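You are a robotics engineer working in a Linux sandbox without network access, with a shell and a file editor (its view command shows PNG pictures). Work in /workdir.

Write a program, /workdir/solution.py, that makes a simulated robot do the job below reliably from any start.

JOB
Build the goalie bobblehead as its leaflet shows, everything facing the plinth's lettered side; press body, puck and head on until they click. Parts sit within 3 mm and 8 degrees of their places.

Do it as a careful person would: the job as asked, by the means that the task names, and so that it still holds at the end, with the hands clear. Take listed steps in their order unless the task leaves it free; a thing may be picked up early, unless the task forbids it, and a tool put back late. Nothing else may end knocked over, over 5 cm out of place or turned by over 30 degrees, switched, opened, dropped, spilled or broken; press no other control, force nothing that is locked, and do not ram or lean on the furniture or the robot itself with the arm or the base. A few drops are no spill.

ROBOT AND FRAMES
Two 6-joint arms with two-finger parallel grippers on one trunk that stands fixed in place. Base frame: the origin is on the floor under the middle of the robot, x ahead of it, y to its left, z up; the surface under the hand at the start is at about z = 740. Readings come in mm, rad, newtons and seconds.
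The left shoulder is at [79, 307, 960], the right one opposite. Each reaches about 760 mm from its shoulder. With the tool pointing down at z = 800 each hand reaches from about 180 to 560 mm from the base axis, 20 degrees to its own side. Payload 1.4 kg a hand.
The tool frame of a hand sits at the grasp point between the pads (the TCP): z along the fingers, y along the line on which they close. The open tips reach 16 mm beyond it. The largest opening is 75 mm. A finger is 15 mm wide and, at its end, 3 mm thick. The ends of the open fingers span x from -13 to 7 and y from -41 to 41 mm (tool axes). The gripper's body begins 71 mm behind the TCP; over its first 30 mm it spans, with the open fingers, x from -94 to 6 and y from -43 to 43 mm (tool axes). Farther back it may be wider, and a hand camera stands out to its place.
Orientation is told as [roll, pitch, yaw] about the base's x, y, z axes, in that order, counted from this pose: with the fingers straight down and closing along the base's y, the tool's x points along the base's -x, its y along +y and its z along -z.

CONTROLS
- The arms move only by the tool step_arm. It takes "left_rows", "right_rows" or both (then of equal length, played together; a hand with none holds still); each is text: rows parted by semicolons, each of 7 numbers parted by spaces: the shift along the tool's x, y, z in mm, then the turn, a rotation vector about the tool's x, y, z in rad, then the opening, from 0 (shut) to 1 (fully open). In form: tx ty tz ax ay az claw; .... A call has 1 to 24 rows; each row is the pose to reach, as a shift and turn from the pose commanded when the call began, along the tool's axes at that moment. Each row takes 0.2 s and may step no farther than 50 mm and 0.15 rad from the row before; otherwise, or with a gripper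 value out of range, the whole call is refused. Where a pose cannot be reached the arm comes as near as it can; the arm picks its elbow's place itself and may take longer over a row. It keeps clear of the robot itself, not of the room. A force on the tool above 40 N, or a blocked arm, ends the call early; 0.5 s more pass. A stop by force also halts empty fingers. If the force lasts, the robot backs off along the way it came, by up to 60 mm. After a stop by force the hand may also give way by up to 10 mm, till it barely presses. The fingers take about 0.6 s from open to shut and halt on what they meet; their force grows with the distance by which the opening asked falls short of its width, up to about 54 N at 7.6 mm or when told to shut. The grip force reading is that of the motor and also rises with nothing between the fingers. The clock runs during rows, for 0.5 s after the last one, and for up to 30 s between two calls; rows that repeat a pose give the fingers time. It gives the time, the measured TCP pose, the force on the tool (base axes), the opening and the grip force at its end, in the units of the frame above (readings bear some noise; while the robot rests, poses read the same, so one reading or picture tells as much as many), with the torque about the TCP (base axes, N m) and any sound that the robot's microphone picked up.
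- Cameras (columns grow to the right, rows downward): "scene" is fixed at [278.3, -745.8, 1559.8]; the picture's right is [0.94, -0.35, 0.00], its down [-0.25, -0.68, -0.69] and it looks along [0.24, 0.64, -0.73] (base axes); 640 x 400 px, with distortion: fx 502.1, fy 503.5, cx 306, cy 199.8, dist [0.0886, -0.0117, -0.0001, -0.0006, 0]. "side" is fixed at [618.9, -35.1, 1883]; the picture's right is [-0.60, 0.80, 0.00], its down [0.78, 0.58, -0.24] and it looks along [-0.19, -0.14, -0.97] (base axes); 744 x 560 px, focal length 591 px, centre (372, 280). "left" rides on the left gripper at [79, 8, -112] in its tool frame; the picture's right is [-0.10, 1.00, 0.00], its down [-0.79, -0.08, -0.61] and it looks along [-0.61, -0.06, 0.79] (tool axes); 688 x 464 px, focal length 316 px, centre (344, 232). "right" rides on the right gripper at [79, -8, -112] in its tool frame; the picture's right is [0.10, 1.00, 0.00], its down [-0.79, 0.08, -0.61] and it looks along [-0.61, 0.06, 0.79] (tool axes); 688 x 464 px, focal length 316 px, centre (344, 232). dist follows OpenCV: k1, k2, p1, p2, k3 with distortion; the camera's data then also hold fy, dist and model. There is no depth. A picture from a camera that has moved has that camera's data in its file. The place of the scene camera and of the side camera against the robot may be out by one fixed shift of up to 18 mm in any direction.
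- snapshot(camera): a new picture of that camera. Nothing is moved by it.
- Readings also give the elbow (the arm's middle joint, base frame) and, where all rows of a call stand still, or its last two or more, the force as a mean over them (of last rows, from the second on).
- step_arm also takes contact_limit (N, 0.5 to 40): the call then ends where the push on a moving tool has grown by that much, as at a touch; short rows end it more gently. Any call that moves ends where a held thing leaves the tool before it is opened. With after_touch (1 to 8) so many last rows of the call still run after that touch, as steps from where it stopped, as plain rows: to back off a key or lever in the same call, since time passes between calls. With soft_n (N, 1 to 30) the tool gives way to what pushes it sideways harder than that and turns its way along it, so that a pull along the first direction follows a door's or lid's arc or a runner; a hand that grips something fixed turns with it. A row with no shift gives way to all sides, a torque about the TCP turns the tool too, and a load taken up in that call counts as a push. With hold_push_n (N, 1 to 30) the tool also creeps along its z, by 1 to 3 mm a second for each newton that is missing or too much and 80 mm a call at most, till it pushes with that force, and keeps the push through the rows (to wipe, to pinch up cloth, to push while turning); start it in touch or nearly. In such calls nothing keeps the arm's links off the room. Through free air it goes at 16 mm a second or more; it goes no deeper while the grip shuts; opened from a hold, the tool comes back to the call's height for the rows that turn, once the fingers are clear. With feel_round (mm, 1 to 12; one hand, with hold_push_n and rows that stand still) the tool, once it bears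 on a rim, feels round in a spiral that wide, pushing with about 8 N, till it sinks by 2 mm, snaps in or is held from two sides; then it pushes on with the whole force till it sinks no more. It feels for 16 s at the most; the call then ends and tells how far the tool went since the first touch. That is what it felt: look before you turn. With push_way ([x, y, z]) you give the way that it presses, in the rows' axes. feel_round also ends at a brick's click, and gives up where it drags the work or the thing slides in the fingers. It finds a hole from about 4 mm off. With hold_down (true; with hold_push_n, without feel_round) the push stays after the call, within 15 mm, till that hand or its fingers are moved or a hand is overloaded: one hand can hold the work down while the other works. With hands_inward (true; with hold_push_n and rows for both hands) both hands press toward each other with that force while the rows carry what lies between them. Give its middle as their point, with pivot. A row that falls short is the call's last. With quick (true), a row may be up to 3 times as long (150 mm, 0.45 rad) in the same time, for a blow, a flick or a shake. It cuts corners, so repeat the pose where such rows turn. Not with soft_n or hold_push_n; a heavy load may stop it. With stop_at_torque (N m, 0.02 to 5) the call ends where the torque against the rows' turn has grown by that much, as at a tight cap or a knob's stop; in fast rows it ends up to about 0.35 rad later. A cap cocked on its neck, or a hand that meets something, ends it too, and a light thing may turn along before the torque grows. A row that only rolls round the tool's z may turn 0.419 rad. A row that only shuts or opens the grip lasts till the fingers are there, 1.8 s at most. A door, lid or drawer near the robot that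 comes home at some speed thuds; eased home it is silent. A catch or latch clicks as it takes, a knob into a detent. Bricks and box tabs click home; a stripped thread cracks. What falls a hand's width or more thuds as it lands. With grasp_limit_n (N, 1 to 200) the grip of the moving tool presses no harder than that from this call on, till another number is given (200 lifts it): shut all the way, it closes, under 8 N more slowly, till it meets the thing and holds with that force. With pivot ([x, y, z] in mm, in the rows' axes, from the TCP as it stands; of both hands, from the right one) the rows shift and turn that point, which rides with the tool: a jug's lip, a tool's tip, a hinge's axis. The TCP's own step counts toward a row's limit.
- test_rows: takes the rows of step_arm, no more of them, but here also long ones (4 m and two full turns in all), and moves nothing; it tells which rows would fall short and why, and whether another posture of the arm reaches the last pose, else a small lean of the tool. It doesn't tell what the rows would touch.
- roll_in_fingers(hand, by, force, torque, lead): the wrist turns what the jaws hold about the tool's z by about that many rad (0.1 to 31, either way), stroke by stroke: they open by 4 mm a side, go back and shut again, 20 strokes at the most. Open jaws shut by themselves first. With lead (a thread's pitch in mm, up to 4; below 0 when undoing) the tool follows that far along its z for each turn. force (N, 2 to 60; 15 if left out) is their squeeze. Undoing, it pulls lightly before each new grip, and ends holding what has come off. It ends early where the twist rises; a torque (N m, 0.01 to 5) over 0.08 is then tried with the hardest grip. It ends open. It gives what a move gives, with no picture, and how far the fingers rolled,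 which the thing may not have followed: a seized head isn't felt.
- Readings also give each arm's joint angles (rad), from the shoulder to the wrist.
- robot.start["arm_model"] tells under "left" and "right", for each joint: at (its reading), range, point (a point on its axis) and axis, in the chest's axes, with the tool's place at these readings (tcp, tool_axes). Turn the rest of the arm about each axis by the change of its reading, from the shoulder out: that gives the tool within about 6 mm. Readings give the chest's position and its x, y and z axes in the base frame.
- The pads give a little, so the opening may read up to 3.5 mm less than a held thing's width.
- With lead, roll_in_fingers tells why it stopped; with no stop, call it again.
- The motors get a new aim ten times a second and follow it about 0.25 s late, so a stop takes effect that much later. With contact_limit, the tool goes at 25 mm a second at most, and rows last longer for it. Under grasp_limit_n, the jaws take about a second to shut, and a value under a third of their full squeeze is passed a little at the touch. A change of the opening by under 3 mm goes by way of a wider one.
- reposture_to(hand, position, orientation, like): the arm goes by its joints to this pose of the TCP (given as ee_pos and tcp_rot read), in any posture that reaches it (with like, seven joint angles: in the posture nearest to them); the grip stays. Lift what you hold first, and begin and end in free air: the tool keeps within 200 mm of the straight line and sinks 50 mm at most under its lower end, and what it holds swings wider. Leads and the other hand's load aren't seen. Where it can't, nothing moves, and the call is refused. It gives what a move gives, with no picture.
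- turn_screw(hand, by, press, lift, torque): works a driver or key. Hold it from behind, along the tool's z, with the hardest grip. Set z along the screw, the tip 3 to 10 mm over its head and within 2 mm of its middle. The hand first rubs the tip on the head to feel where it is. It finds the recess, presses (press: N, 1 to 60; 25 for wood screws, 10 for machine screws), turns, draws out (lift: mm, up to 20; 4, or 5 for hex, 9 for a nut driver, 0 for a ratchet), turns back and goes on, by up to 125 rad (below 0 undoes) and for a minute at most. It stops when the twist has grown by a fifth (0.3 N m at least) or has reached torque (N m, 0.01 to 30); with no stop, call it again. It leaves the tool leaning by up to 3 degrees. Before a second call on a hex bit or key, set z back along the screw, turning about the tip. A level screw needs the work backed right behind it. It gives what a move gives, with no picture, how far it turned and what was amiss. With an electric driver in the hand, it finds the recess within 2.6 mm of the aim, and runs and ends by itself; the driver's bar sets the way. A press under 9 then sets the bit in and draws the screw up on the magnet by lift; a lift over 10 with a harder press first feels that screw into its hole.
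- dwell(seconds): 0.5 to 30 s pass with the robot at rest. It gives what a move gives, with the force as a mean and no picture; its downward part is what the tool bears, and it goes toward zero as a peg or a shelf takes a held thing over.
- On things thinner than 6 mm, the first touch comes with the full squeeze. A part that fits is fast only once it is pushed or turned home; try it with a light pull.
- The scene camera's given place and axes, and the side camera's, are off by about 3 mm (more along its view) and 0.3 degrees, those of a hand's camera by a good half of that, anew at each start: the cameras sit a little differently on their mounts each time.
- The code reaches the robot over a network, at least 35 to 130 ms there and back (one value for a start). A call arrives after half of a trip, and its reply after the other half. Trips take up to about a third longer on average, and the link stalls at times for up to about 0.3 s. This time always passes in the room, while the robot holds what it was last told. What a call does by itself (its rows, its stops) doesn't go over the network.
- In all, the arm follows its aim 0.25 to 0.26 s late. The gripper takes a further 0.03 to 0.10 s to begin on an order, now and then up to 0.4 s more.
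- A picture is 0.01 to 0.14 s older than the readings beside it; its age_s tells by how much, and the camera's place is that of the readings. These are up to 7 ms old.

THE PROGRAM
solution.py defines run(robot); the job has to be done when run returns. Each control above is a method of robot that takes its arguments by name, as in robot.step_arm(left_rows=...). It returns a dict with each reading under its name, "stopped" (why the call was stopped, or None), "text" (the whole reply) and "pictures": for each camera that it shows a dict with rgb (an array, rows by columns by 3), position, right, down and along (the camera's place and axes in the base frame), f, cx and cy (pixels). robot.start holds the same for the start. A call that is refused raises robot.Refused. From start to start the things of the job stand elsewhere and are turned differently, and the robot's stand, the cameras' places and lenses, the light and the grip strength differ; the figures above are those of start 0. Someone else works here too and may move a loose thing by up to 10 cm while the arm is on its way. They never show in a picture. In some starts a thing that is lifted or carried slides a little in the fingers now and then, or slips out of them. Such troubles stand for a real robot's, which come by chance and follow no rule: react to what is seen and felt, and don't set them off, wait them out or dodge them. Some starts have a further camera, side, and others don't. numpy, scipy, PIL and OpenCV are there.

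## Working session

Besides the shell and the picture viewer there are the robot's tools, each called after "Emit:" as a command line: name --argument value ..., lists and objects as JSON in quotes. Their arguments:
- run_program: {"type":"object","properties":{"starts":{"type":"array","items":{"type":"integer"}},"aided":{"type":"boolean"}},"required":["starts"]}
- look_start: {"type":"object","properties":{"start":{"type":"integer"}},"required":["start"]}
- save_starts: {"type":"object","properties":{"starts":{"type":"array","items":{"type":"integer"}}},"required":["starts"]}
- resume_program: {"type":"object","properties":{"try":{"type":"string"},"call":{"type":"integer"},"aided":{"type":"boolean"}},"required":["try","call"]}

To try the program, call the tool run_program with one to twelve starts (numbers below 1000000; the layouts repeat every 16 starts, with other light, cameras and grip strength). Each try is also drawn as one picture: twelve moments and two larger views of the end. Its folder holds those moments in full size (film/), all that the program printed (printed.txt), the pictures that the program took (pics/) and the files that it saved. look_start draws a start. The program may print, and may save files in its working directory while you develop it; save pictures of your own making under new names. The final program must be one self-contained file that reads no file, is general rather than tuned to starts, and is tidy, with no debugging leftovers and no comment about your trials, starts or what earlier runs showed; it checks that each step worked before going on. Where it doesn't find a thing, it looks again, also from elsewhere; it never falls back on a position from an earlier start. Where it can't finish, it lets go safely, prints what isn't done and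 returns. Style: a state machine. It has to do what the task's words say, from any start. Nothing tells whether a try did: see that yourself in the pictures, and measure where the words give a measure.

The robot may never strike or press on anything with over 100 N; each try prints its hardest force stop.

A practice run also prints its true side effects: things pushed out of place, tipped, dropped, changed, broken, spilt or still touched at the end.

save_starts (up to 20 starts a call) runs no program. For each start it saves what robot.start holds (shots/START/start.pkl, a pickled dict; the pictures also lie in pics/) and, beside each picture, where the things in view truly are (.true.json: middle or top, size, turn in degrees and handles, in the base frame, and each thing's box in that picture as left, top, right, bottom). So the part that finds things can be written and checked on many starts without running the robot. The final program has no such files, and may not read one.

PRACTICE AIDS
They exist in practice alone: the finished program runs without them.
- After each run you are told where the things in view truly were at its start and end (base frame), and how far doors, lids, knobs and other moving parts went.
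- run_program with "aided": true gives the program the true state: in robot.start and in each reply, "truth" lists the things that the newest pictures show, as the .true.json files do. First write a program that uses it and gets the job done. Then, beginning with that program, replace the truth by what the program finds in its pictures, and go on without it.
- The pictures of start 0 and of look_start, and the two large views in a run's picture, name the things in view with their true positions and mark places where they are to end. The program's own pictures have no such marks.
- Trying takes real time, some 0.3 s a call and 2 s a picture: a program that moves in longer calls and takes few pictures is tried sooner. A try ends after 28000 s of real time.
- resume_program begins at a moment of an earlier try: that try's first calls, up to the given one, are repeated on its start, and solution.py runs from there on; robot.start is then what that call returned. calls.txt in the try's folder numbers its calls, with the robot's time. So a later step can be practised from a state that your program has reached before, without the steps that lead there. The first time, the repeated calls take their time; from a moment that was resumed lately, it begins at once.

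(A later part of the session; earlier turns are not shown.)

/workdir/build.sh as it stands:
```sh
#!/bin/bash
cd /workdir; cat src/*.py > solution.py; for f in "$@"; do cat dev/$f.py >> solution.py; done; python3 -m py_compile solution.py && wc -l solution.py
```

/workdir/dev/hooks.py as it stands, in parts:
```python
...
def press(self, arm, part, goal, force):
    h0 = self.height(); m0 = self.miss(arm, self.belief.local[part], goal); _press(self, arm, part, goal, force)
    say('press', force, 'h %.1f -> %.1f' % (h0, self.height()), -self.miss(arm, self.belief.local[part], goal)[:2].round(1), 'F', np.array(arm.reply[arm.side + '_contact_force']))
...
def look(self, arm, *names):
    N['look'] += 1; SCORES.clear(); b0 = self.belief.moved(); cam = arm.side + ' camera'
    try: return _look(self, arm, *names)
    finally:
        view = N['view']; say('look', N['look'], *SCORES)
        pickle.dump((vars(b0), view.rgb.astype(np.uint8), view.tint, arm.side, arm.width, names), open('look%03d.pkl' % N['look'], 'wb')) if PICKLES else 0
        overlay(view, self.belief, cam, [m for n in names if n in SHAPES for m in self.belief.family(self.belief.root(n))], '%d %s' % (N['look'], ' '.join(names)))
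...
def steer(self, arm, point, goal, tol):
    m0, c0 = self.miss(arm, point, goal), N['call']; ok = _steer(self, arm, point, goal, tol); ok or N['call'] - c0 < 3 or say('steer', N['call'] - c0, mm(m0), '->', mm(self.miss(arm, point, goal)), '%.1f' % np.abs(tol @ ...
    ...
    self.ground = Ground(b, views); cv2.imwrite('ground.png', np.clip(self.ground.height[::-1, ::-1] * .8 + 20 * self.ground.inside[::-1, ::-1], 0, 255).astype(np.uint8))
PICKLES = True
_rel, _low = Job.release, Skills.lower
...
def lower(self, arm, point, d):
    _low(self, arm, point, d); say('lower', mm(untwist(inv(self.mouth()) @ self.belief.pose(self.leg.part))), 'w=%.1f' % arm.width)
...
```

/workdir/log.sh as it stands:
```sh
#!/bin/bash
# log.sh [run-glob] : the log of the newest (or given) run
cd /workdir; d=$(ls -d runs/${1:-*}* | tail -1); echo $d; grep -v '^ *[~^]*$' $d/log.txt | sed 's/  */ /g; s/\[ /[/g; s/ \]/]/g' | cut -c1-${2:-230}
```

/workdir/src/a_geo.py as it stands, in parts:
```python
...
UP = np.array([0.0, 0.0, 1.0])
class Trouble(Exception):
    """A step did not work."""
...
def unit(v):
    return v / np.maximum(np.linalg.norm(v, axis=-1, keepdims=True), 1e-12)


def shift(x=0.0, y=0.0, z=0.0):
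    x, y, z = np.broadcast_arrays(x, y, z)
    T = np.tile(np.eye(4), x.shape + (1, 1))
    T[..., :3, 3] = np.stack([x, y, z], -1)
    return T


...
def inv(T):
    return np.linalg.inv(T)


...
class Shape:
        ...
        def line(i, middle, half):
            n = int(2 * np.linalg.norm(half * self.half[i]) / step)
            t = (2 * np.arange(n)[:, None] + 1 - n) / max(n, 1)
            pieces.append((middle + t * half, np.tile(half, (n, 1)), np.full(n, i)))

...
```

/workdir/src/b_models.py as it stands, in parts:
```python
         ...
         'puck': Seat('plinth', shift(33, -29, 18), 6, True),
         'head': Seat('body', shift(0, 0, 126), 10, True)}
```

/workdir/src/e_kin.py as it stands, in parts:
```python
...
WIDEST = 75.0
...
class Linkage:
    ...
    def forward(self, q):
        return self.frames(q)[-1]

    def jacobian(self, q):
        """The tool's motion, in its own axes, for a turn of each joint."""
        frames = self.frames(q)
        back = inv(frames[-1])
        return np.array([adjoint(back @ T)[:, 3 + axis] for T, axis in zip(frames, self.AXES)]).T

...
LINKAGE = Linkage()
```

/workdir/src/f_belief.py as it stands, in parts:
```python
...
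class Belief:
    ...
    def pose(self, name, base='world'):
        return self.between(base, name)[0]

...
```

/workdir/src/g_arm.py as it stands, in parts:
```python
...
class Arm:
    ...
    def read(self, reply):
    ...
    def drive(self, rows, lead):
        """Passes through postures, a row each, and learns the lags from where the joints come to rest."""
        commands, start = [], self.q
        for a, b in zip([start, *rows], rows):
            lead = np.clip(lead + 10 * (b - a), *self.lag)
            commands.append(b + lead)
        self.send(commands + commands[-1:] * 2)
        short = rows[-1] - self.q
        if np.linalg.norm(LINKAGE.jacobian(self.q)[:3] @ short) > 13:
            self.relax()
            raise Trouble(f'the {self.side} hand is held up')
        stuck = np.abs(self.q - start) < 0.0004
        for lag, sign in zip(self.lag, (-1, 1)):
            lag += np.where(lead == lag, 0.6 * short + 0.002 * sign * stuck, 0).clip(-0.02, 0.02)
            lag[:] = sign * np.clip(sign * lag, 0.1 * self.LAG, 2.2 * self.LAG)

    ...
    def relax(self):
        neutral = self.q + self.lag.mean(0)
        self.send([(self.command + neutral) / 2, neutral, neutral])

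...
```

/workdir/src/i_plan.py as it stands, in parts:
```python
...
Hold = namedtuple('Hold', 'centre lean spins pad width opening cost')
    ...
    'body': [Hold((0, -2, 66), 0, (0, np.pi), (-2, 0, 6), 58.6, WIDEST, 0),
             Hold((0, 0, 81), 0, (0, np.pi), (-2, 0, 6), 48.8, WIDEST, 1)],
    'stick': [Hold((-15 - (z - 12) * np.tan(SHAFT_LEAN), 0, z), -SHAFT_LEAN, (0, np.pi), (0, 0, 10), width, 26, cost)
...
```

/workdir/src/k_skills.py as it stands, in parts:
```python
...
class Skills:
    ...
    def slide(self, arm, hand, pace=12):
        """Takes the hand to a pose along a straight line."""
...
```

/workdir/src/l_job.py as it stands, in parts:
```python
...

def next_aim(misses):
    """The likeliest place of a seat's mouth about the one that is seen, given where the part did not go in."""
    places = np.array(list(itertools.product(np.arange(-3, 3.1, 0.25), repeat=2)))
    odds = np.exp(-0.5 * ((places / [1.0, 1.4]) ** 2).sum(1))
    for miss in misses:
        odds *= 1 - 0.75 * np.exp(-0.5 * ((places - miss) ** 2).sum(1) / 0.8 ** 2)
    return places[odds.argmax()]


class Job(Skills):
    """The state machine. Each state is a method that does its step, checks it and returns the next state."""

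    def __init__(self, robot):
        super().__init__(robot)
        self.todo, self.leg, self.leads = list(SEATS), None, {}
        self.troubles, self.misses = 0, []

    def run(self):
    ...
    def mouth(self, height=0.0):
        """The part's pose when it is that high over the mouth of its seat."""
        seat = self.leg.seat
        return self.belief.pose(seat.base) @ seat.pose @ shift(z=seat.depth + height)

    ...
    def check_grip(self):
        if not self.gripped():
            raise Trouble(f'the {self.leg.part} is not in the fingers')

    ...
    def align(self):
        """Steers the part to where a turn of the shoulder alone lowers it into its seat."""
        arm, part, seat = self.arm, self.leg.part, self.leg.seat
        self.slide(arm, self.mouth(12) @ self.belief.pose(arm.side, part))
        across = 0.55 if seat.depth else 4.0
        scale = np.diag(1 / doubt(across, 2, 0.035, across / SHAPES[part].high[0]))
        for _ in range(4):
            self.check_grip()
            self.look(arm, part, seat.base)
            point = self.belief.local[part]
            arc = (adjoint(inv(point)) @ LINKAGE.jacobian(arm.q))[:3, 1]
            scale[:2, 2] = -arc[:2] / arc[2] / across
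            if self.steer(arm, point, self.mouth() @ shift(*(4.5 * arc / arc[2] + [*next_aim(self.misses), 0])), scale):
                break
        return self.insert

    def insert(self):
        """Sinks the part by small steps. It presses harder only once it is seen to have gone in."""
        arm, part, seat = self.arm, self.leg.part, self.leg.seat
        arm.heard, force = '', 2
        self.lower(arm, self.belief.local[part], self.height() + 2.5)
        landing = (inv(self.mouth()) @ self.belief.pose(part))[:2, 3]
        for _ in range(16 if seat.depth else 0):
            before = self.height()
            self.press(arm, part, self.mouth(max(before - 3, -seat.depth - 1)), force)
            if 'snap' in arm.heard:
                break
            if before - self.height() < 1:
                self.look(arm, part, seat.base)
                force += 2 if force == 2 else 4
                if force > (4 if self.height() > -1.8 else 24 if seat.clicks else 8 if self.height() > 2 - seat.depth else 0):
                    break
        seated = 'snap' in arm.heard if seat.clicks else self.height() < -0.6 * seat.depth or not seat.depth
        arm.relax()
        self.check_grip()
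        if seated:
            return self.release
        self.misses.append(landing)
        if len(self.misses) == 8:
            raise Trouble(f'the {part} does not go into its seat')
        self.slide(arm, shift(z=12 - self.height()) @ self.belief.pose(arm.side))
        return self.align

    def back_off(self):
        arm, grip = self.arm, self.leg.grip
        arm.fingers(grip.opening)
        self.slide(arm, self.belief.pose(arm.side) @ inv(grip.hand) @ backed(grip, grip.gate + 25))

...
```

```bash
cd /workdir && ./log.sh 015_start2 200 | grep -v -E "\] (steer|== (choose|survey|start|release))" | cut -c1-200 | tail -150
```

```text
[99] press 4 h -1.2 -> -1.0 [-0.3 1.3] F [0.4 -0.6 6.1]
[100] look 22 backdrop 0.92 [-0. 0. -0. 0. 0. 0.] plinth 0.61 [-0. -1.9 -0.7 -0. 0. 0.5]
[104] look 23 backdrop 0.94 [-0. -0. -0. 0. 0. 0.] plinth 0.81 [0.3 2.8 1.7 0.1 -0. -0.7]
[107] look 24 backdrop 0.92 [-0. -0. -0. 0. 0. 0.] plinth 0.84 [0.2 -0.5 -0.3 -0. 0. 0.]
[108] lower [0.4 -1.4 -5.8 -0.8 -0.2 0.2] w=70.8
[109] press 2 h -5.8 -> -11.4 [0.3 -0.6] F [2.5 4.9 5.1]
[110] press 2 h -11.4 -> -12.2 [0. -1.3] F [-4.3 -8.4 1.5]
[111] look 25 backdrop 0.92 [-0. 0. -0. 0. 0. 0.] plinth 0.77 [-0. -0.5 -0.6 0. 0. 0.1]
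[113] look 26 backdrop 0.91 [-0. 0. -0. 0. 0. -0.] plinth 0.60 [0.8 3. 0.1 0. -0. 0.3]
[113] SEATED backdrop [-0.8 -2.9 2. -0.1 -0. -0.2] eye [0.08 -0.91 0.4] misses [[-0.2, 0.3]]
[116] look 27 plinth 0.84 [0.5 -0. 1. 0. -0. 0.1]
[116] PRINT backdrop: 0.5 mm and 0.9 degrees from its place 0.911241608430032 [0.35 -0.14 0.36 0.02 0. 0.]
[118] recognise 28 body 0.60 [550. 216.] 126
[118] == reach ['body'] t=210 left body to world z69 p0.70 c26 [360. 0.]
[122] look 29 body 0.60 [-1.8 -1.4 2.5 0. 2.5 2.]
[124] look 30 body 0.63 [0.1 -0.1 0.1 -0.1 0.1 -0.1]
[131] look 31 body 0.63 [-0.6 -0. 0.6 0.1 0.1 0.]
[132] shut 58.3
[134] PRINT grasp: the left hand is held up
[134] == recover ['body'] t=245 w=58.3
[136] PRINT recover: the left hand is held up
[136] == recover ['body'] t=248 w=58.3
[146] recognise 32 plinth 0.84 [420. 214.] -45
[151] look 33 body 0.67 [0.2 0. -0.1 -0.1 0.4 -0.2]
[153] look 34 body 0.68 [-0. -0. 0. -0.1 0. -0.1]
[156] look 35 body 0.68 [-0. 0. -0. 0. 0. -0.]
[160] lower [-2. 0.6 -1.4 0. 0.2 -1.3] w=58.3
[166] look 36 body 0.59 [2.6 -1. -1.8 0. -0.5 -0.6]
[166] == reach ['body'] t=312 left body to plinth z70 p0.55 c13 [0. 0.]
[168] look 37 body 0.64 [0. -0.7 -2.4 -0.5 -0.4 -0.]
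[170] look 38 body 0.63 [0. 0.5 0.1 -0.2 -0. -0.1]
[177] look 39 body 0.61 [0.1 0.1 0.1 -0.1 -0. -0.1]
[178] shut 58.4
[180] look 40 body 0.62 [0.1 -0.3 -0.1 -0.4 -0. -0.1]
[184] look 41 body 0.64 [-0.2 -0.1 0. 0. 0.1 0.] plinth 0.84 [-2.3 1.1 -0.2 -0. 0. 0.3]
[186] look 42 body 0.66 [-0.1 -0. 0. 0. 0. 0.] plinth 0.85 [-0.4 -0.1 0.2 0. 0. 0.1]
[188] look 43 body 0.66 [-0. -0. 0. 0. 0. 0.] plinth 0.83 [0.2 -0.2 -0.1 0. -0.1 -0.]
[189] lower [-0.5 -0.4 -1.6 -0.6 1.7 0.2] w=58.4
[190] TEXT heard: snap
[190] press 2 h -1.6 -> -6.0 [-0.4 -0.4] F [3.5 -0.5 -0.1]
[192] look 44 body 0.62 [-0. -0. 0. 0. 0. 0.] plinth 0.84 [-0.3 -0.3 0.7 0. 0.1 -0.]
[192] SEATED body [-0. 0.3 0.5 0.1 0. 0.3] eye [-0.03 -0.74 0.67] misses []
[195] look 45 plinth 0.72 [0.2 -0.6 0.4 -0.1 -0.1 0.]
[195] PRINT body: 0.5 mm and 0.2 degrees from its place 0.6337828575377022 [0.13 -0.14 0.45 -0. -0. -0.]
[197] look 46 rest 0.70 [-3.4 -3. -0.5 -0.1 0.1 -1.3] stick 0.66 [0.2 -0.3 0.1 0.4 -0.9 -1.6]
[197] == reach ['stick'] t=372 right stick to plinth z60 p0.87 c18 [-6. -31.]
[202] look 47 rest 0.72 [-2.7 -0.8 -1.5 -0. 0.6 -0.3] stick 0.78 [-0. -0. 0. -0. 0. -0.]
[204] look 48 rest 0.71 [-0.2 0.2 0.2 0. 0. -0.] stick 0.75 [-0. 0. 0. -0. -0. 0.]
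[210] look 49 rest 0.73 [-0.3 -0.2 -0.1 0. 0.1 -0.] stick 0.78 [-0. -0. 0. -0. 0. 0.]
[211] shut 5.4
[213] look 50 stick 0.76 [1.8 -3.2 1.9 -5.4 -0.9 1.6]
[215] look 51 stick 0.76 [0. -0.4 0.1 -1. 0. -0.1] plinth 0.71 [-2.7 -1.2 -0.2 -0.1 0.1 0.1]
[217] look 52 stick 0.69 [0. -0.1 0. -0.5 -0. -0.1] plinth 0.68 [1.3 0. 0.2 -0.1 -0. -0.]
[222] look 53 stick 0.81 [-0. -0.1 0. -0.3 -0. -0.1] plinth 0.67 [0.6 -0. 0.6 0. -0.1 -0.2]
[225] look 54 stick 0.79 [-0. -0.1 -0. -0.2 0. -0.] plinth 0.67 [-0.4 -0.1 -0.1 -0. 0. -0.]
[227] lower [-0. 0.4 0.2 -1.7 -1.2 -0.2] w=5.4
[228] press 2 h 0.2 -> -0.3 [-1. 1.5] F [0.1 4.5 1.5]
[229] look 55 stick 0.77 [0. 0.1 -0. 0.1 -0. -0.1] plinth 0.68 [-1. -0.3 -1.2 -0.1 0.1 0.]
[230] press 4 h 0.8 -> -0.8 [-1. 1.3] F [-2.1 -2.5 4.6]
[231] press 4 h -0.8 -> -0.8 [-1.1 1.3] F [-2.6 -3.8 5.8]
[232] look 56 stick 0.78 [0. 0. -0. 0.1 -0. -0.1] plinth 0.54 [-1.1 -3.1 -1. -0.1 0.1 0.4]
[236] look 57 stick 0.73 [0.2 -1.2 0.3 -1.4 0.1 -1.] plinth 0.64 [1.1 4.1 1.8 0.1 -0.1 -0.6]
[239] look 58 stick 0.75 [-0. 0. -0. -0.2 -0. -0.1] plinth 0.66 [0.2 -0.3 0.4 0.1 -0. -0.1]
[241] lower [-0.2 -0.5 0.3 -2.1 -1. 0.3] w=5.4
[242] press 2 h 0.3 -> -1.0 [0.4 1.4] F [1.3 2.6 4.]
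[243] press 2 h -1.0 -> -0.9 [0.3 1.6] F [0. 0.1 5.1]
[244] look 59 stick 0.79 [-0. 0.1 -0. 0.3 -0. -0.2] plinth 0.63 [0.4 -1.5 -2.1 -0.2 0.1 0.2]
[245] press 4 h 1.1 -> -0.5 [-1.3 2.6] F [0.7 2.1 5.]
[246] press 4 h -0.5 -> -0.3 [-1.4 2.9] F [-1.2 -3.6 4.5]
[247] look 60 stick 0.79 [0. 0.1 -0. 0.2 -0. -0.2] plinth 0.66 [-1. -0.2 -1.3 -0.1 0.1 0.1]
[251] look 61 stick 0.77 [-0. -0.1 0. -0.1 0. 0.] plinth 0.54 [0.5 0.1 0.2 0. -0.1 -0.1]
[255] look 62 stick 0.75 [-0. -0.1 0. -0.1 -0. -0.1] plinth 0.52 [-0.3 -0.1 0.9 0.1 -0. 0.1]
[256] lower [-0.2 2.4 1.5 -0.5 -0.2 -1.1] w=5.4
[257] press 2 h 1.5 -> 1.3 [-0.6 3.9] F [2.3 4.6 0.6]
[258] look 63 stick 0.77 [0. 0.1 -0. 0.2 -0. -0.1] plinth 0.67 [-0.4 0.1 0. -0.1 0.1 -0.1]
[259] press 4 h 1.2 -> 0.4 [-1.2 3.4] F [-0.5 1.7 2.1]
[260] look 64 stick 0.78 [0. 0. -0. 0.1 -0. -0.1] plinth 0.64 [-0.8 -0.3 -0.7 -0.1 0.1 0.]
[264] look 65 stick 0.71 [-0. -0. -0. -0.1 0. 0.] plinth 0.57 [1. 0.7 2.3 0.2 -0.2 -0.2]
[267] look 66 stick 0.75 [-0. 0.1 -0. 0.1 0. -0.] plinth 0.67 [0. 0.1 -0.1 -0. -0. -0.]
[269] look 67 stick 0.79 [-0. -0. 0. -0.1 0. 0.] plinth 0.69 [-0. 0.1 0. 0. -0. -0.]
[273] lower [0.3 -1.8 -1.2 -1.2 -0.6 -0.] w=5.4
[274] press 2 h -1.2 -> -4.7 [0.2 -2.] F [0.4 0.8 4.2]
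[275] press 2 h -4.7 -> -8.8 [-0.4 -1.8] F [-4.3 -5.8 6.3]
[276] press 2 h -8.8 -> -9.1 [-0.4 -1.9] F [-0.4 0.9 4.1]
[277] look 68 stick 0.73 [0.2 1.9 -0.3 2.9 -0.5 -2.2] plinth 0.66 [-0.3 -0.5 -1.7 -0.1 0.1 -0.1]
[279] look 69 stick 0.78 [-0. 0.9 -0.2 1.4 0.1 0.2] plinth 0.66 [0.2 0.1 0.3 0. -0. -0.1]
[279] SEATED stick [0.3 1.4 1. 4. -0.8 -1.7] eye [-0.06 -0.92 0.4] misses [[-0.0, 0.4], [-0.2, -0.5], [-0.2, 2.4]]
[280] TRUTH goalie stick [394.0, 200.0, 789.0] -46.0 -> [398.0, 202.0, 789.0] -46.0 tilt 0 [749.0, 829.0]
[282] look 70 plinth 0.68 [0.1 0.4 1.6 0.1 -0.1 -0.1]
[282] PRINT stick: 1.1 mm and 1.2 degrees from its place 0.7171763982764712 [0.77 0.2 0.78 -0.01 -0.01 -0.01]
[284] recognise 71 puck 0.81 [402. 111.] 0
[284] == reach ['puck'] t=514 right puck to plinth z20 p0.70 c29 [33. -29.]
[288] look 72 puck 0.91 [-0.4 1.2 -1.3 -0.2 0.1 -0.]
[290] look 73 puck 0.88 [-0.1 1.1 -0.3 -0.1 0. -0.]
[294] look 74 puck 0.91 [0.3 0.1 0.5 -0.1 0. 0.]
[295] shut 16.6
[297] look 75 puck 0.92 [-1.2 -0.1 0.2 0.1 0.7 0.6]
[300] look 76 puck 0.64 [0. -0.3 0.1 -0.2 -0.1 -0.] plinth 0.68 [-1.3 -0.5 -0.1 -0.1 -0. -0.3]
[302] look 77 puck 0.75 [0.3 -1.7 0.5 -1.2 1.4 0.] plinth 0.68 [-0.2 0.5 0.2 -0. -0. -0.2]
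[306] look 78 puck 0.69 [0. 0.1 -0. -0.1 -0.5 -0.] plinth 0.68 [0.3 0.3 0.9 0.1 -0.1 -0.1]
[311] look 79 puck 0.70 [-0. 0.2 -0. 0. -0.1 -0.] plinth 0.65 [-0.2 0.1 -0.2 0. -0. -0.1]
[316] look 80 puck 0.71 [0. -0.1 0.1 -0.2 -0.3 -0.] plinth 0.64 [-0.1 -0.3 -0.5 -0. -0. -0.]
[321] lower [-0.4 -0.4 -1. -1.5 2.5 1.4] w=16.6
[322] TEXT heard: snap
[322] press 2 h -1.0 -> -5.6 [0.4 -0.4] F [6.1 5.5 -0.6]
[324] look 81 puck 0.70 [-0. -0.7 0.2 -0.5 -0.2 -0.] plinth 0.60 [1. -0.7 0.3 0.4 -0.1 -0.1]
[324] SEATED puck [0. -0.2 0.1 -0.5 0.2 -0.1] eye [0.06 -0.94 0.33] misses []
[327] look 82 plinth 0.68 [-0.2 0.1 0.8 -0. 0. -0.2]
[327] PRINT puck: 0.4 mm and 0.4 degrees from its place 0.6420160875662955 [-0.37 0.12 -0.01 -0. -0. 0.]
[329] recognise 83 head 0.67 [354. -111.] -44
[329] == reach ['head'] t=588 left head to body z46 p0.40 c12 [0. 0.]
[332] TRUTH polar bear head [364.0, -115.0, 772.0] 46.0 -> [454.0, -127.0, 772.0] 49.0 tilt 0 [740.0, 804.0]
[333] look 84 head 0.23 [35.5 26.9 1.1 0.1 -0.1 4.7]
[333] PRINT reach: the head is not seen where it was
[333] == recover ['head'] t=604 w=74.8
[350] recognise 85 plinth 0.61 [416. 218.] -46
[352] recognise 86 head 0.71 [444. -123.] -41
[352] == reach ['head'] t=646 left head to body z45 p0.55 c12 [0. 0.]
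[356] look 87 head 0.72 [2.4 -0.4 1. -0.3 -0.2 0.]
[358] look 88 head 0.72 [-0. 1. 0.1 -0.2 -0.1 0.3]
[366] look 89 head 0.75 [-0.2 -0.2 -0.5 -0.2 -0. -0.2]
[367] shut 46.9
[369] PRINT grasp: the left hand is held up
[369] == recover ['head'] t=681 w=46.9
[371] PRINT recover: the left hand is held up
[371] == recover ['head'] t=684 w=46.9
[382] recognise 90 plinth 0.63 [417. 218.] -46
[386] look 91 head 0.70 [0. 1.3 0.6 -0.5 -0.1 -0.1] plinth 0.74 [-2. 0.4 0.3 -0.1 0.2 0.7] body 0.63 [0. -0. -0.1 -0. 0. 0.]
[388] look 92 head 0.70 [0. -0. 0. 0. -0. -0.1] plinth 0.78 [-0.6 0.5 0. 0. 0.1 0.2] body 0.68 [-0. -0. -0. 0. 0. 0.]
[392] look 93 head 0.71 [-0. -0. 0. -0. -0. 0.] plinth 0.81 [0.4 -0.3 -0. -0. -0. 0.] body 0.70 [0. -0. -0.1 -0. 0. 0.]
[394] look 94 head 0.71 [0. -0. 0. -0. -0. -0.] plinth 0.79 [-0. -0.1 -0.1 -0. 0. 0.] body 0.67 [0. -0. -0. -0. 0. 0.]
[396] lower [-0.6 -0.5 -3. -2.1 1.8 -0.1] w=46.9
[397] press 2 h -3.0 -> -13.6 [-0.8 0.6] F [4.6 -0.1 1.]
[398] press 2 h -13.6 -> -15.2 [0.1 0.4] F [4.7 -0.4 2.9]
[399] press 2 h -15.2 -> -15.1 [0.2 0.3] F [2.6 0.4 -2.]
[400] look 95 head 0.69 [-0. -0. 0. -0. -0. -0.] plinth 0.76 [-1.1 0.5 -0.2 -0. 0.1 0.] body 0.62 [0. 0. -0.1 -0. -0. -0.]
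[401] press 4 h -14.8 -> -15.2 [0.2 -0.8] F [-0.4 -0.2 -0.4]
[402] look 96 head 0.71 [0. -0. 0. -0. -0. -0.] plinth 0.76 [-0.4 -0.4 -0.3 -0.1 0.1 0.] body 0.61 [0. -0. -0.1 -0. -0. -0.]
[403] TEXT heard: pop
[403] press 8 h -14.8 -> -16.1 [-3.6 -3.3] F [0.7 -0.6 1.1]
[404] press 8 h -16.1 -> -16.1 [-3.7 -3.1] F [-1.5 0.1 1.8]
[405] look 97 head 0.72 [0. 0. 0. 0. -0. -0.] plinth 0.69 [-0. 0.7 -0. 0.1 -0.1 0.] body 0.59 [0.1 -0.3 -0.7 1. -1.3 -0.6]
[406] TRUTH goalie body [422.0, 212.0, 798.0] -46.0 -> [424.0, 212.0, 798.0] -46.0 tilt 0 [751.0, 844.0]
[406] TEXT heard: snap
[406] press 12 h -15.3 -> -24.7 [1.9 1.7] F [5.6 -1.1 6.3]
[408] look 98 head 0.70 [0. -0. 0. -0. -0. -0.] plinth 0.68 [-0.1 -0.2 -0.6 -0.1 -0. 0.1] body 0.61 [0.2 -0.1 -0.1 -1.3 1.7 0.1]
[408] SEATED head [-0.2 0.1 -12.9 1.4 -1.5 0.2] eye [-0.77 -0.19 0.61] misses []
[411] look 99 plinth 0.56 [0.8 -0.6 -0.1 -0.1 -0.2 0.1]
[411] PRINT head: 6.8 mm and 0.8 degrees from its place 0.614668836513452 [-1.01 1.02 -6.68 0. -0.01 0.]
[411] == finish [] t=766 w=75.1
```

View /workdir/start0/pics/000_scene.png

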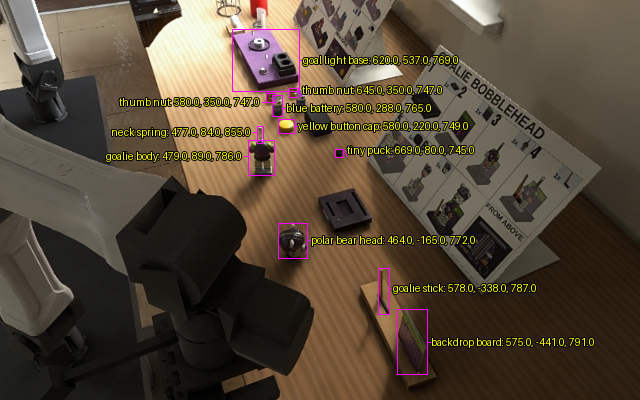

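```bash
cd /workdir && for r in 015_start1 015_start5; do ./log.sh $r 200 | awk '/== reach \[.head/{p=1} p' | grep -v -E "\] (steer|== (choose|survey|start|release))" | tail -32; done; cat runs/015_start1/printed.txt | tail -30; ls runs/015_start1 | head -30
```

```text
[193] == reach ['head'] t=344 right head to body z46 p0.40 c12 [0. 0.]
[196] look 52 head 0.76 [-0. 0.1 -0.3 -0.1 -0.1 0.1]
[198] look 53 head 0.77 [-0. 0. -0.2 -0.1 -0.1 0.]
[204] look 54 head 0.72 [-0.3 0.3 -0.2 -0. -0. -0.]
[205] shut 53.0
[207] look 55 head 0.69 [0.2 -0.3 -0.1 -0.3 0. -0.2]
[210] look 56 head 0.68 [-0. -0. 0. 0. -0. 0.1] plinth 0.68 [-0.4 1.9 1. 0.2 0. 0.3] body 0.70 [0. -0.1 0.1 -0. 0. 0.]
[212] look 57 head 0.67 [-0. 0. 0. 0. 0. 0.] plinth 0.66 [-0.4 -0.4 -0. -0.1 0.1 0.1] body 0.68 [0. 0. -0. 0. 0. 0.]
[216] look 58 head 0.69 [-0. -0. 0. -0. 0. 0.] plinth 0.66 [0.5 0.4 0.1 0. -0.1 0.1] body 0.70 [0. -0. 0. -0. 0. 0.]
[217] lower [-0.3 -0.9 -2.8 -1.8 -1.2 0.6] w=53.0
[218] press 2 h -2.8 -> -12.7 [0.4 -0.5] F [6.1 2.9 1.2]
[219] press 2 h -12.7 -> -14.4 [0.6 -0.5] F [5.2 2. 1.2]
[220] press 2 h -14.4 -> -14.6 [0.3 -0.6] F [2.1 -1. -1.1]
[221] look 59 head 0.68 [-0. -0. 0. -0. 0. 0.] plinth 0.71 [0.4 -0.4 0.1 -0.1 -0.1 0.1] body 0.66 [0. 0. -0. 0. 0. 0.]
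[222] press 4 h -14.6 -> -14.6 [0.1 -0.6] F [1.4 0.5 -1.2]
[223] look 60 head 0.67 [0. -0. 0. 0. -0. 0.] plinth 0.73 [0. -0.1 -0. -0. -0. 0.] body 0.66 [0. 0. -0. 0. 0. 0.]
[224] press 8 h -14.6 -> -15.6 [0.1 -1.7] F [1.1 0.3 1.3]
[225] press 8 h -15.6 -> -15.6 [-0.1 -2.] F [2. 0. 0.9]
[226] look 61 head 0.68 [0. 0. 0. 0. -0. -0.] plinth 0.69 [-0.1 -1.3 -0.2 0. -0. 0.2] body 0.67 [-0. 0. -0. 0. 0. -0.]
[227] press 12 h -15.4 -> -22.3 [0.4 -4.8] F [3.8 1.5 3.8]
[228] press 12 h -22.3 -> -21.8 [0.5 -5.] F [-0.8 0.3 2.]
[229] look 62 head 0.69 [0. 0. -0. 0. -0. 0.] plinth 0.63 [0.3 -0.9 -0.3 -0. -0. -0.1] body 0.66 [0.2 0.1 0.4 1.4 0.1 0.2]
[230] TRUTH goalie body [448.0, -151.0, 799.0] -88.0 -> [442.0, -152.0, 798.0] -89.0 tilt 10 [749.0, 848.0]
[230] TEXT heard: pop, snap
[230] press 16 h -21.8 -> -36.8 [3.4 -17.8] F [3.6 2.6 7.3]
[232] look 63 head 0.68 [0. 0. -0. 0. -0. 0.] plinth 0.59 [1.2 1.5 0. 0.2 -0.1 -0.1] body 0.61 [-0.1 0.7 1. 7.1 1.1 -0.3]
[232] SEATED head [0.6 -8.3 -24.8 -11.7 -1.8 0.8] eye [0.05 -0.71 0.71] misses []
[233] TRUTH goalie body [442.0, -152.0, 798.0] -89.0 -> [449.0, -151.0, 799.0] -89.0 tilt 0 [752.0, 845.0]
[233] TRUTH polar bear head [432.0, -153.0, 884.0] 2.0 -> [453.0, -151.0, 884.0] 2.0 tilt 1 [852.0, 916.0]
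[235] look 64 plinth 0.58 [-0.1 3.4 0.5 0.4 0. 0.1]
[235] PRINT head: 7.2 mm and 9.2 degrees from its place 0.4696274852387742 [0.48 -1.8 -6.99 0.16 0. -0.]
[235] == finish [] t=424 w=74.9
[167] == reach ['head'] t=298 right head to body z46 p0.40 c12 [0. 0.]
[170] look 48 head 0.75 [-0.5 -0.4 0.3 -0. -0. 0.]
[172] look 49 head 0.72 [0. -0.2 0.1 -0. -0. 0.]
[178] look 50 head 0.72 [0. 0.1 0.5 -0. 0. 0.]
[179] shut 47.1
[181] look 51 head 0.68 [-0.4 -0. 0.3 -0.3 0.6 -0.9]
[183] look 52 head 0.62 [0. 0.1 -0.1 0. -0.1 -0.1] plinth 0.77 [-0.4 0.1 -0.4 -0. -0. 0.1] body 0.67 [0. -0. 0. 0. -0. 0.]
[185] look 53 head 0.63 [-0. 0. -0. -0. -0. -0.] plinth 0.79 [0.5 -0.2 -0.3 0. -0.1 0.] body 0.65 [0. -0. 0. 0. 0. 0.]
[189] look 54 head 0.64 [-0. 0. -0. -0. -0. -0.] plinth 0.79 [-0. -0.2 -0.3 -0. -0. -0.] body 0.65 [0. -0. 0. 0. -0. 0.]
[191] lower [0.4 -0. -3.9 -2.1 0.1 -0.4] w=47.1
[192] press 2 h -3.9 -> -14.9 [0.6 -0.7] F [7.2 2.3 0.]
[193] press 2 h -14.9 -> -15.1 [0.3 -0.7] F [6.6 1.7 0.9]
[194] look 55 head 0.61 [-0. 0. -0. 0. 0. -0.] plinth 0.76 [0.4 0.1 0.1 0. -0.1 0.] body 0.67 [0. -0. 0. -0. -0. 0.]
[195] press 4 h -15.2 -> -15.9 [-0.2 -1.2] F [1.7 0.3 -0.2]
[196] look 56 head 0.62 [-0. 0. -0. 0. -0. -0.] plinth 0.75 [-0.3 -0.8 -0.4 -0.1 0. 0.] body 0.64 [0. -0. 0. 0. -0. -0.]
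[197] press 8 h -15.6 -> -15.7 [0.1 -0.8] F [-1.3 -0.9 1.1]
[198] look 57 head 0.62 [-0. 0. -0. -0. -0. -0.] plinth 0.77 [-0.1 -0.1 -0.2 -0. 0. -0.] body 0.66 [0. -0. 0. 0. 0. -0.]
[199] press 12 h -15.6 -> -16.6 [0.2 -1.3] F [-0.1 0.8 3.1]
[200] press 12 h -16.6 -> -16.9 [0.3 -1.6] F [0.6 1.1 3.7]
[201] look 58 head 0.63 [-0. 0. -0. -0. -0. -0.] plinth 0.75 [0. -0.7 -0.3 -0.1 -0. 0.] body 0.64 [0. -0. -0. 0. 0. 0.]
[202] press 16 h -16.7 -> -22.9 [1.1 -5.2] F [2.6 2.3 5.9]
[203] press 16 h -22.9 -> -23.1 [1. -5.2] F [1.3 0.2 6.6]
[204] look 59 head 0.61 [-0.1 -0.1 -0.1 -0.4 0. -0.4] plinth 0.66 [1.3 -2.3 -0.1 0.1 -0. 0.4] body 0.62 [0.2 0.2 0.7 0.8 -0.1 -0.5]
[205] TEXT heard: snap
[205] press 20 h -23.7 -> -39.6 [-0.4 0.8] F [6.9 1.8 9.3]
[207] look 60 head 0.66 [0. -0.1 -0. -0.1 -0. -0.] plinth 0.73 [-1.2 2.1 0.3 0.1 0.1 -0.2] body 0.62 [0. -0.1 0.1 -0.1 -0. 0.]
[207] SEATED head [-0.5 1.3 -27.7 -0.5 -0.1 -0.2] eye [0.41 -0.58 0.71] misses []
[210] look 61 plinth 0.57 [-1.3 3.6 0.9 0.4 0.2 -0.2]
[210] PRINT head: 6.0 mm and 13.2 degrees from its place 0.3720025084787123 [1.47 -0.88 -5.77 0.18 0.14 -0.01]
[210] == finish [] t=378 w=74.8
calls.txt
drives.pkl
film
film.png
ground.png
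log.txt
look001.jpg
look001.pkl
look002.jpg
look002.pkl
look003.jpg
look003.pkl
look004.jpg
look004.pkl
look005.jpg
look005.pkl
look006.jpg
look006.pkl
look007.jpg
look007.pkl
look008.jpg
look008.pkl
look009.jpg
look009.pkl
look010.jpg
look010.pkl
look011.jpg
look011.pkl
look012.jpg
look012.pkl
```

```bash
cd /workdir && sed -n '131,140p' runs/015_start2/calls.txt | cut -c1-600; cat dev/drv.py; python3 dev/drv.py 015_start2 120 150
```

```text
131 238.8 s snapshot
132 241.3 s step_arm
133 243.7 s step_arm
134 244.9 s step_arm
135 247.1 s step_arm
136 248.2 s step_arm
137 253.7 s step_arm
138 254.7 s step_arm
139 256.7 s step_arm
140 256.8 s snapshot
import pickle,sys,glob,numpy as np
np.set_printoptions(linewidth=200,suppress=True,precision=0)
D=pickle.load(open(sorted(glob.glob('/workdir/runs/%s*'%sys.argv[1]))[-1]+'/drives.pkl','rb'))
for call,side,n,q0,c0,want,c1,q1,lag in D:
    if int(sys.argv[2])<=call<=int(sys.argv[3]): print(call,n,' | '.join('%4.0f>%4.0f L%3.0f'%v for v in zip(1e3*(want-q0),1e3*(q1-q0),1e3*(c1-q1))))
120 35 -1408>-1415 L  1 | -1371>-1400 L-13 | 1133>1133 L 13 |  699> 691 L 15 |   31>  33 L 11 |  -42> -53 L  0
121 21 -943>-945 L  6 |  955> 943 L 26 | -242>-232 L-24 | -797>-799 L-14 | -559>-542 L-10 | -866>-861 L -4
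123 6   44>  47 L  3 |   53>  49 L 24 |   -1>  -0 L-17 |  -83> -79 L-18 |    9>   4 L  7 |  -10>  -7 L-17
125 3    8>   5 L  7 |   24>  19 L 28 |   -4>  -2 L-23 |  -29> -27 L-19 |   11>   1 L 14 |   10>   2 L  9
126 1    0>  -1 L  0 |    7>   4 L 29 |    0>  -0 L -1 |   -9>  -9 L-17 |   -9>  -2 L-17 |    7>   1 L 12
127 1    0>   0 L -1 |    3>   1 L 30 |    0>   2 L -4 |    0>  -1 L -3 |   -8>  -1 L-20 |    7>  -0 L 16
128 4   19>  18 L  6 |   35>  37 L 27 |  -19> -22 L-19 |  -20> -26 L-11 |   19>  18 L 12 |   23>  27 L 11
129 1    0>  -1 L  1 |    0>  -0 L  7 |    6>  22 L  2 |    0>   0 L -3 |  -10>  -7 L-21 |   -7>  -5 L-17
130 1    0>   0 L -0 |    0>   0 L  6 |  -17> -17 L-20 |    0>   1 L -3 |   -5>  -6 L-20 |    0>   0 L -2
138 24  881> 879 L  9 | -991>-986 L-19 |  329> 318 L 20 |  738> 740 L  7 |  536> 533 L 15 |  814> 810 L 17
139 5  156> 152 L  9 |   79>  95 L 13 | -180>-171 L-22 |  288> 284 L 16 |   -2>  -0 L-11 |   10>  10 L  9
141 9  554> 552 L 10 |  -16> -37 L -3 |   -9>   0 L-27 |    4>   4 L 14 |   -2>  -4 L-10 |   -0>  13 L -9
143 9  552> 557 L  5 |   21>  29 L 12 |   -9> -16 L-19 |   -0>  -3 L  6 |    2>   2 L 10 |  -13> -10 L -7
145 22  327> 322 L  2 | 1110>1094 L 31 | -483>-482 L-23 | -1074>-1066 L-22 |   75>  71 L 11 |  188> 182 L  8
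148 34 -1577>-1569 L-10 | -1152>-1150 L-13 |  668> 664 L 16 |  789> 788 L 15 |  -72> -73 L-10 | -185>-181 L-11
150 26 -1624>-1625 L  8 | 1141>1146 L 23 | -595>-593 L-22 |   13>  10 L-11 | -665>-659 L-25 | -1908>-1897 L  4
```

```bash
cd /workdir && df -h . | tail -1; du -sh runs; python3 - <<'E'
import re
def sub(f,a,b):
    s=open(f).read(); assert s.count(a)==1,(f,a,s.count(a)); open(f,'w').write(s.replace(a,b))
sub('src/b_models.py',"shift(0, 0, 126), 10, True","shift(0, 0, 100.5), 35.5, True")
sub('src/g_arm.py',"""        if np.linalg.norm(LINKAGE.jacobian(self.q)[:3] @ short) > 13:
""","""        gap = (LINKAGE.forward(rows[-1]) - LINKAGE.forward(self.q))[:3, 3]
        if np.linalg.norm(gap - UP * np.clip(gap[2], 0, 18)) > 13:    # a load may pull the hand down
""")
sub('src/i_plan.py',"Hold((0, 0, 81), 0, (0, np.pi), (-2, 0, 6), 48.8, WIDEST, 1)","Hold((0, 0, 81), 0, (0, np.pi), (-2, 0, 6), 52, WIDEST, 3)")
s=open('src/l_job.py').read()
a=s.index('def next_aim'); b=s.index('class Job')
s=s[:a]+'''def next_aim(eye, misses):
    """The likeliest place of a seat's mouth about the one that is seen from the direction `eye`.

    Sight errs most along its own line. A miss tells where the mouth is not, and how high its rim lies.
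    """
    places = np.stack(np.meshgrid(*[np.linspace(-4, 4, 25)] * 3), -1).reshape(-1, 3)
    odds = np.exp(-0.5 * (places @ inv(0.9 ** 2 * np.eye(3) + 1.6 ** 2 * np.outer(eye, eye)) * places).sum(1))
    for miss in misses:
        odds *= 1 - 0.8 * np.exp(-0.5 * ((places - miss)[:, :2] ** 2).sum(1) / 0.8 ** 2)
        odds *= np.exp(-0.5 * (places[:, 2] - min(miss[2], 1.5) - 0.3) ** 2 / len(misses))
    return places[odds.argmax()] * [1, 1, 0]


'''+s[b:]
s=s.replace("""            if self.steer(arm, point, self.mouth() @ shift(*(4.5 * arc / arc[2] + [*next_aim(self.misses), 0])), scale):
""","""            aim = next_aim(unit(self.belief.pose(arm.side + ' camera', part)[:3, 3]), self.misses)
            if self.steer(arm, point, self.mouth() @ shift(*(aim + 4.5 * arc / arc[2])), scale):
""")
a=s.index('    def insert'); b=s.index('    def back_off')
s=s[:a]+'''    def clicked(self):
        """Whether the part has clicked home, and all that popped loose under it has clicked again."""
        heard = self.arm.heard
        return heard.count('snap') > heard.count('pop') and self.height() < 4 - self.leg.seat.depth

    def insert(self):
        """Sinks the part by small steps. It presses harder only once it is seen to have gone in."""
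        arm, part, seat = self.arm, self.leg.part, self.leg.seat
        arm.heard, force = '', 2
        self.lower(arm, self.belief.local[part], self.height() + 2.5)
        landing = (inv(self.mouth()) @ self.belief.pose(part))[:3, 3]
        for _ in range(30 if seat.depth else 0):
            before = self.height()
            self.press(arm, part, self.mouth(max(before - 3, -seat.depth - 1)), force)
            if self.clicked():
                break
            if before - self.height() < 1:
                self.look(arm, part, seat.base)
                if force == 2:
                    landing[2] = self.height()
                force += 2 if force < 8 else 4
                if self.clicked() or force > self.firmest():
                    break
        seated = self.clicked() if seat.clicks else self.height() < -0.6 * seat.depth or not seat.depth
        arm.relax()
        self.check_grip()
        if seated:
            return self.release
        self.misses.append(landing)
        if len(self.misses) % 6 == 0:
            raise Trouble(f'the {part} does not go into its seat')
        self.slide(arm, shift(z=12 - self.height()) @ self.belief.pose(arm.side))
        return self.align

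    def firmest(self):
        """The most force that the part may be pressed with at its present height."""
        seat, height = self.leg.seat, self.height()
        if height > -1.8:
            return 4
        if seat.clicks:
            return 24 if height < 9 - seat.depth else 8
        return 8 if height > 2 - seat.depth else 0

'''+s[b:]
open('src/l_job.py','w').write(s)
E
sed -i 's/^PICKLES = True/PICKLES = True/' dev/hooks.py; ./build.sh hooks aided
```

```text
/dev/vda        252G  2.8G   79G   4% /
1.2G	runs
1681 solution.py
```

```bash
cd /workdir && grep -n "def clicked\|def firmest\|a load may pull\|100.5" solution.py && ls runs | tail -3
```

```text
271:         'head': Seat('body', shift(0, 0, 100.5), 35.5, True)}
829:        if np.linalg.norm(gap - UP * np.clip(gap[2], 0, 18)) > 13:    # a load may pull the hand down
1486:    def clicked(self):
1520:    def firmest(self):
015_start1
015_start2
015_start5
```

Emit:
run_program --starts '[0,3,6,8]' --aided true

```text
start 0: the program ran to its end; ended at 386 s after 195 calls; force stops 0; side effects: none; picture: runs/016_start0/film.png
truly, at the start (base frame, mm): backdrop board middle [575.0, -441.0, 791.0], turned -92.0 degrees; goalie stick middle [578.0, -338.0, 787.0], turned -92.0 degrees; goalie body middle [479.0, 89.0, 786.0], turned 161.0 degrees; tiny puck middle [669.0, 80.0, 745.0], turned 38.0 degrees; polar bear head middle [464.0, -165.0, 772.0], turned 158.0 degrees; small cherry jar middle [65.0, -472.0, 773.0], turned 180.0 degrees; small sage tin middle [65.0, -562.0, 768.0], turned 180.0 degrees; mini ginger ale can middle [-35.0, -472.0, 784.0], turned 180.0 degrees; small juice box middle [-35.0, -562.0, 782.0], turned 180.0 degrees; thumb nut middle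 [580.0, 350.0, 747.0], turned -90.0 degrees; chilling stone box middle [15.0, -642.0, 758.0], turned 180.0 degrees; blue battery middle [580.0, 288.0, 765.0], turned -90.0 degrees; neck spring middle [477.0, 84.0, 855.0], turned to -0.0 degrees (shut 0.0, open 10.0); yellow button cap middle [580.0, 220.0, 749.0], turned -90.0 degrees; goal light base middle [620.0, 537.0, 769.0], turned -90.0 degrees; thumb nut middle [645.0, 350.0, 747.0], turned -90.0 degrees
truly, at the end (base frame, mm): backdrop board middle [639.0, -101.0, 791.0], turned -90.0 degrees; goalie stick middle [578.0, -338.0, 787.0], turned -91.0 degrees; goalie body middle [438.0, -172.0, 755.0], turned -13.0 degrees; tiny puck middle [669.0, 80.0, 745.0], turned 38.0 degrees; polar bear head middle [320.0, -210.0, 763.0], turned -22.0 degrees; bobblehead plinth middle [605.0, -100.0, 752.0], turned -90.0 degrees; neck spring middle [424.0, -237.0, 772.0], turned to -2.8 degrees (shut 0.0, open 10.0); goalie bobblehead leaflet middle [839.0, -162.0, 873.0], turned -84.0 degrees; slotted rest middle [576.0, -393.0, 748.0], turned -91.0 degrees; battery cover middle [660.0, 200.0, 758.0], turned -90.0 degrees; yellow button cap middle [580.0, 220.0, 749.0], turned -90.0 degrees; blue battery middle [580.0, 288.0, 765.0], turned -90.0 degrees; blue battery middle [645.0, 288.0, 765.0], turned -90.0 degrees
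truly, parts that move: neck spring turns from 0 (shut) to 10 (open) degrees: -0 at the start, -3 to 1.6 on the way, -2.8 at the end

start 3: the program ran to its end; ended at 392 s after 183 calls; force stops 0; side effects: none; picture: runs/016_start3/film.png
truly, at the start (base frame, mm): backdrop board middle [272.0, -579.0, 791.0], turned -154.0 degrees; goalie stick middle [365.0, -533.0, 787.0], turned -154.0 degrees; goalie body middle [603.0, -147.0, 786.0], turned -169.0 degrees; tiny puck middle [395.0, -366.0, 745.0], turned 27.0 degrees; polar bear head middle [480.0, -133.0, 772.0], turned 117.0 degrees; slotted rest middle [315.0, -557.0, 748.0], turned -154.0 degrees; neck spring middle [604.0, -152.0, 855.0], turned to -0.0 degrees (shut 0.0, open 10.0); bobblehead plinth middle [499.0, -286.0, 752.0], turned -135.0 degrees
truly, at the end (base frame, mm): backdrop board middle [522.0, -311.0, 791.0], turned -135.0 degrees; goalie stick middle [365.0, -533.0, 787.0], turned -154.0 degrees; goalie body middle [603.0, -147.0, 786.0], turned -169.0 degrees; tiny puck middle [395.0, -366.0, 745.0], turned 27.0 degrees; polar bear head middle [480.0, -133.0, 772.0], turned 117.0 degrees; neck spring middle [604.0, -152.0, 855.0], turned to -0.0 degrees (shut 0.0, open 10.0); bobblehead plinth middle [498.0, -286.0, 752.0], turned -135.0 degrees; goalie bobblehead leaflet middle [626.0, -387.0, 873.0], turned -136.0 degrees; battery cover middle [750.0, -113.0, 758.0], turned -135.0 degrees; yellow button cap middle [707.0, -42.0, 749.0], turned -135.0 degrees; blue battery middle [755.0, 6.0, 765.0], turned -135.0 degrees; blue battery middle [801.0, -40.0, 765.0], turned -135.0 degrees; thumb nut middle [845.0, 4.0, 747.0], turned -135.0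 degrees
truly, parts that move: neck spring turns from 0 (shut) to 10 (open) degrees: -0 at the start, -0 to -0 on the way, -0 at the end

start 6: the program ran to its end; ended at 409 s after 201 calls; force stops 0; side effects: none; picture: runs/016_start6/film.png
truly, at the start (base frame, mm): backdrop board middle [545.0, -475.0, 791.0], turned -108.0 degrees; goalie stick middle [576.0, -376.0, 787.0], turned -108.0 degrees; goalie body middle [407.0, -173.0, 786.0], turned 158.0 degrees; tiny puck middle [447.0, 47.0, 745.0], turned 65.0 degrees; polar bear head middle [454.0, -326.0, 772.0], turned 19.0 degrees; neck spring middle [405.0, -178.0, 855.0], turned to -0.0 degrees (shut 0.0, open 10.0); yellow button cap middle [530.0, 120.0, 749.0], turned -90.0 degrees; blue battery middle [530.0, 188.0, 765.0], turned -90.0 degrees; bobblehead plinth middle [555.0, -200.0, 752.0], turned -90.0 degrees; battery cover middle [610.0, 100.0, 758.0], turned -90.0 degrees; slotted rest middle [559.0, -429.0, 748.0], turned -108.0 degrees; thumb nut middle [530.0, 250.0, 747.0], turned -90.0 degrees; blue battery middle [595.0, 188.0, 765.0], turned -90.0 degrees
truly, at the end (base frame, mm): backdrop board middle [587.0, -200.0, 791.0], turned -90.0 degrees; goalie stick middle [576.0, -376.0, 787.0], turned -108.0 degrees; goalie body middle [358.0, -188.0, 757.0], turned 152.0 degrees; tiny puck middle [447.0, 47.0, 745.0], turned 65.0 degrees; polar bear head middle [454.0, -326.0, 772.0], turned 19.0 degrees; neck spring middle [326.0, -248.0, 751.0], turned to 3.0 degrees (shut 0.0, open 10.0); bobblehead plinth middle [555.0, -200.0, 752.0], turned -90.0 degrees; slotted rest middle [559.0, -429.0, 748.0], turned -108.0 degrees; goal light base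 middle [570.0, 437.0, 769.0], turned -90.0 degrees; yellow button cap middle [530.0, 120.0, 749.0], turned -90.0 degrees; thumb nut middle [530.0, 250.0, 747.0], turned -90.0 degrees; blue battery middle [530.0, 188.0, 765.0], turned -90.0 degrees
truly, parts that move: neck spring turns from 0 (shut) to 10 (open) degrees: -0 at the start, -0 to 3 on the way, 3 at the end

start 8: the program ran to its end; ended at 452 s after 238 calls; force stops 0; side effects: none; picture: runs/016_start8/film.png
truly, at the start (base frame, mm): backdrop board middle [503.0, -487.0, 791.0], turned -83.0 degrees; goalie stick middle [492.0, -384.0, 787.0], turned -83.0 degrees; goalie body middle [486.0, -62.0, 786.0], turned -106.0 degrees; tiny puck middle [525.0, -153.0, 745.0], turned -179.0 degrees; polar bear head middle [511.0, 44.0, 772.0], turned 146.0 degrees; neck spring middle [491.0, -63.0, 855.0], turned to -0.0 degrees (shut 0.0, open 10.0); slotted rest middle [498.0, -439.0, 748.0], turned -83.0 degrees; yellow button cap middle [580.0, 170.0, 749.0], turned -90.0 degrees; bobblehead plinth middle [605.0, -150.0, 752.0], turned -90.0 degrees; blue battery middle [580.0, 238.0, 765.0], turned -90.0 degrees; battery cover middle [660.0, 150.0, 758.0], turned -90.0 degrees
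truly, at the end (base frame, mm): backdrop board middle [639.0, -150.0, 791.0], turned -90.0 degrees; goalie stick middle [574.0, -139.0, 789.0], turned -90.0 degrees; goalie body middle [599.0, -150.0, 798.0], turned -90.0 degrees; tiny puck middle [576.0, -183.0, 763.0], turned -149.0 degrees; polar bear head middle [604.0, -150.0, 883.0], turned -1.0 degrees; small sage tin middle [65.0, -612.0, 768.0], turned 180.0 degrees; slotted rest middle [497.0, -439.0, 748.0], turned -84.0 degrees
truly, parts that move: neck spring turns from 0 (shut) to 10 (open) degrees: -0 at the start, -5.4 to 1.1 on the way, 0.8 at the end
```

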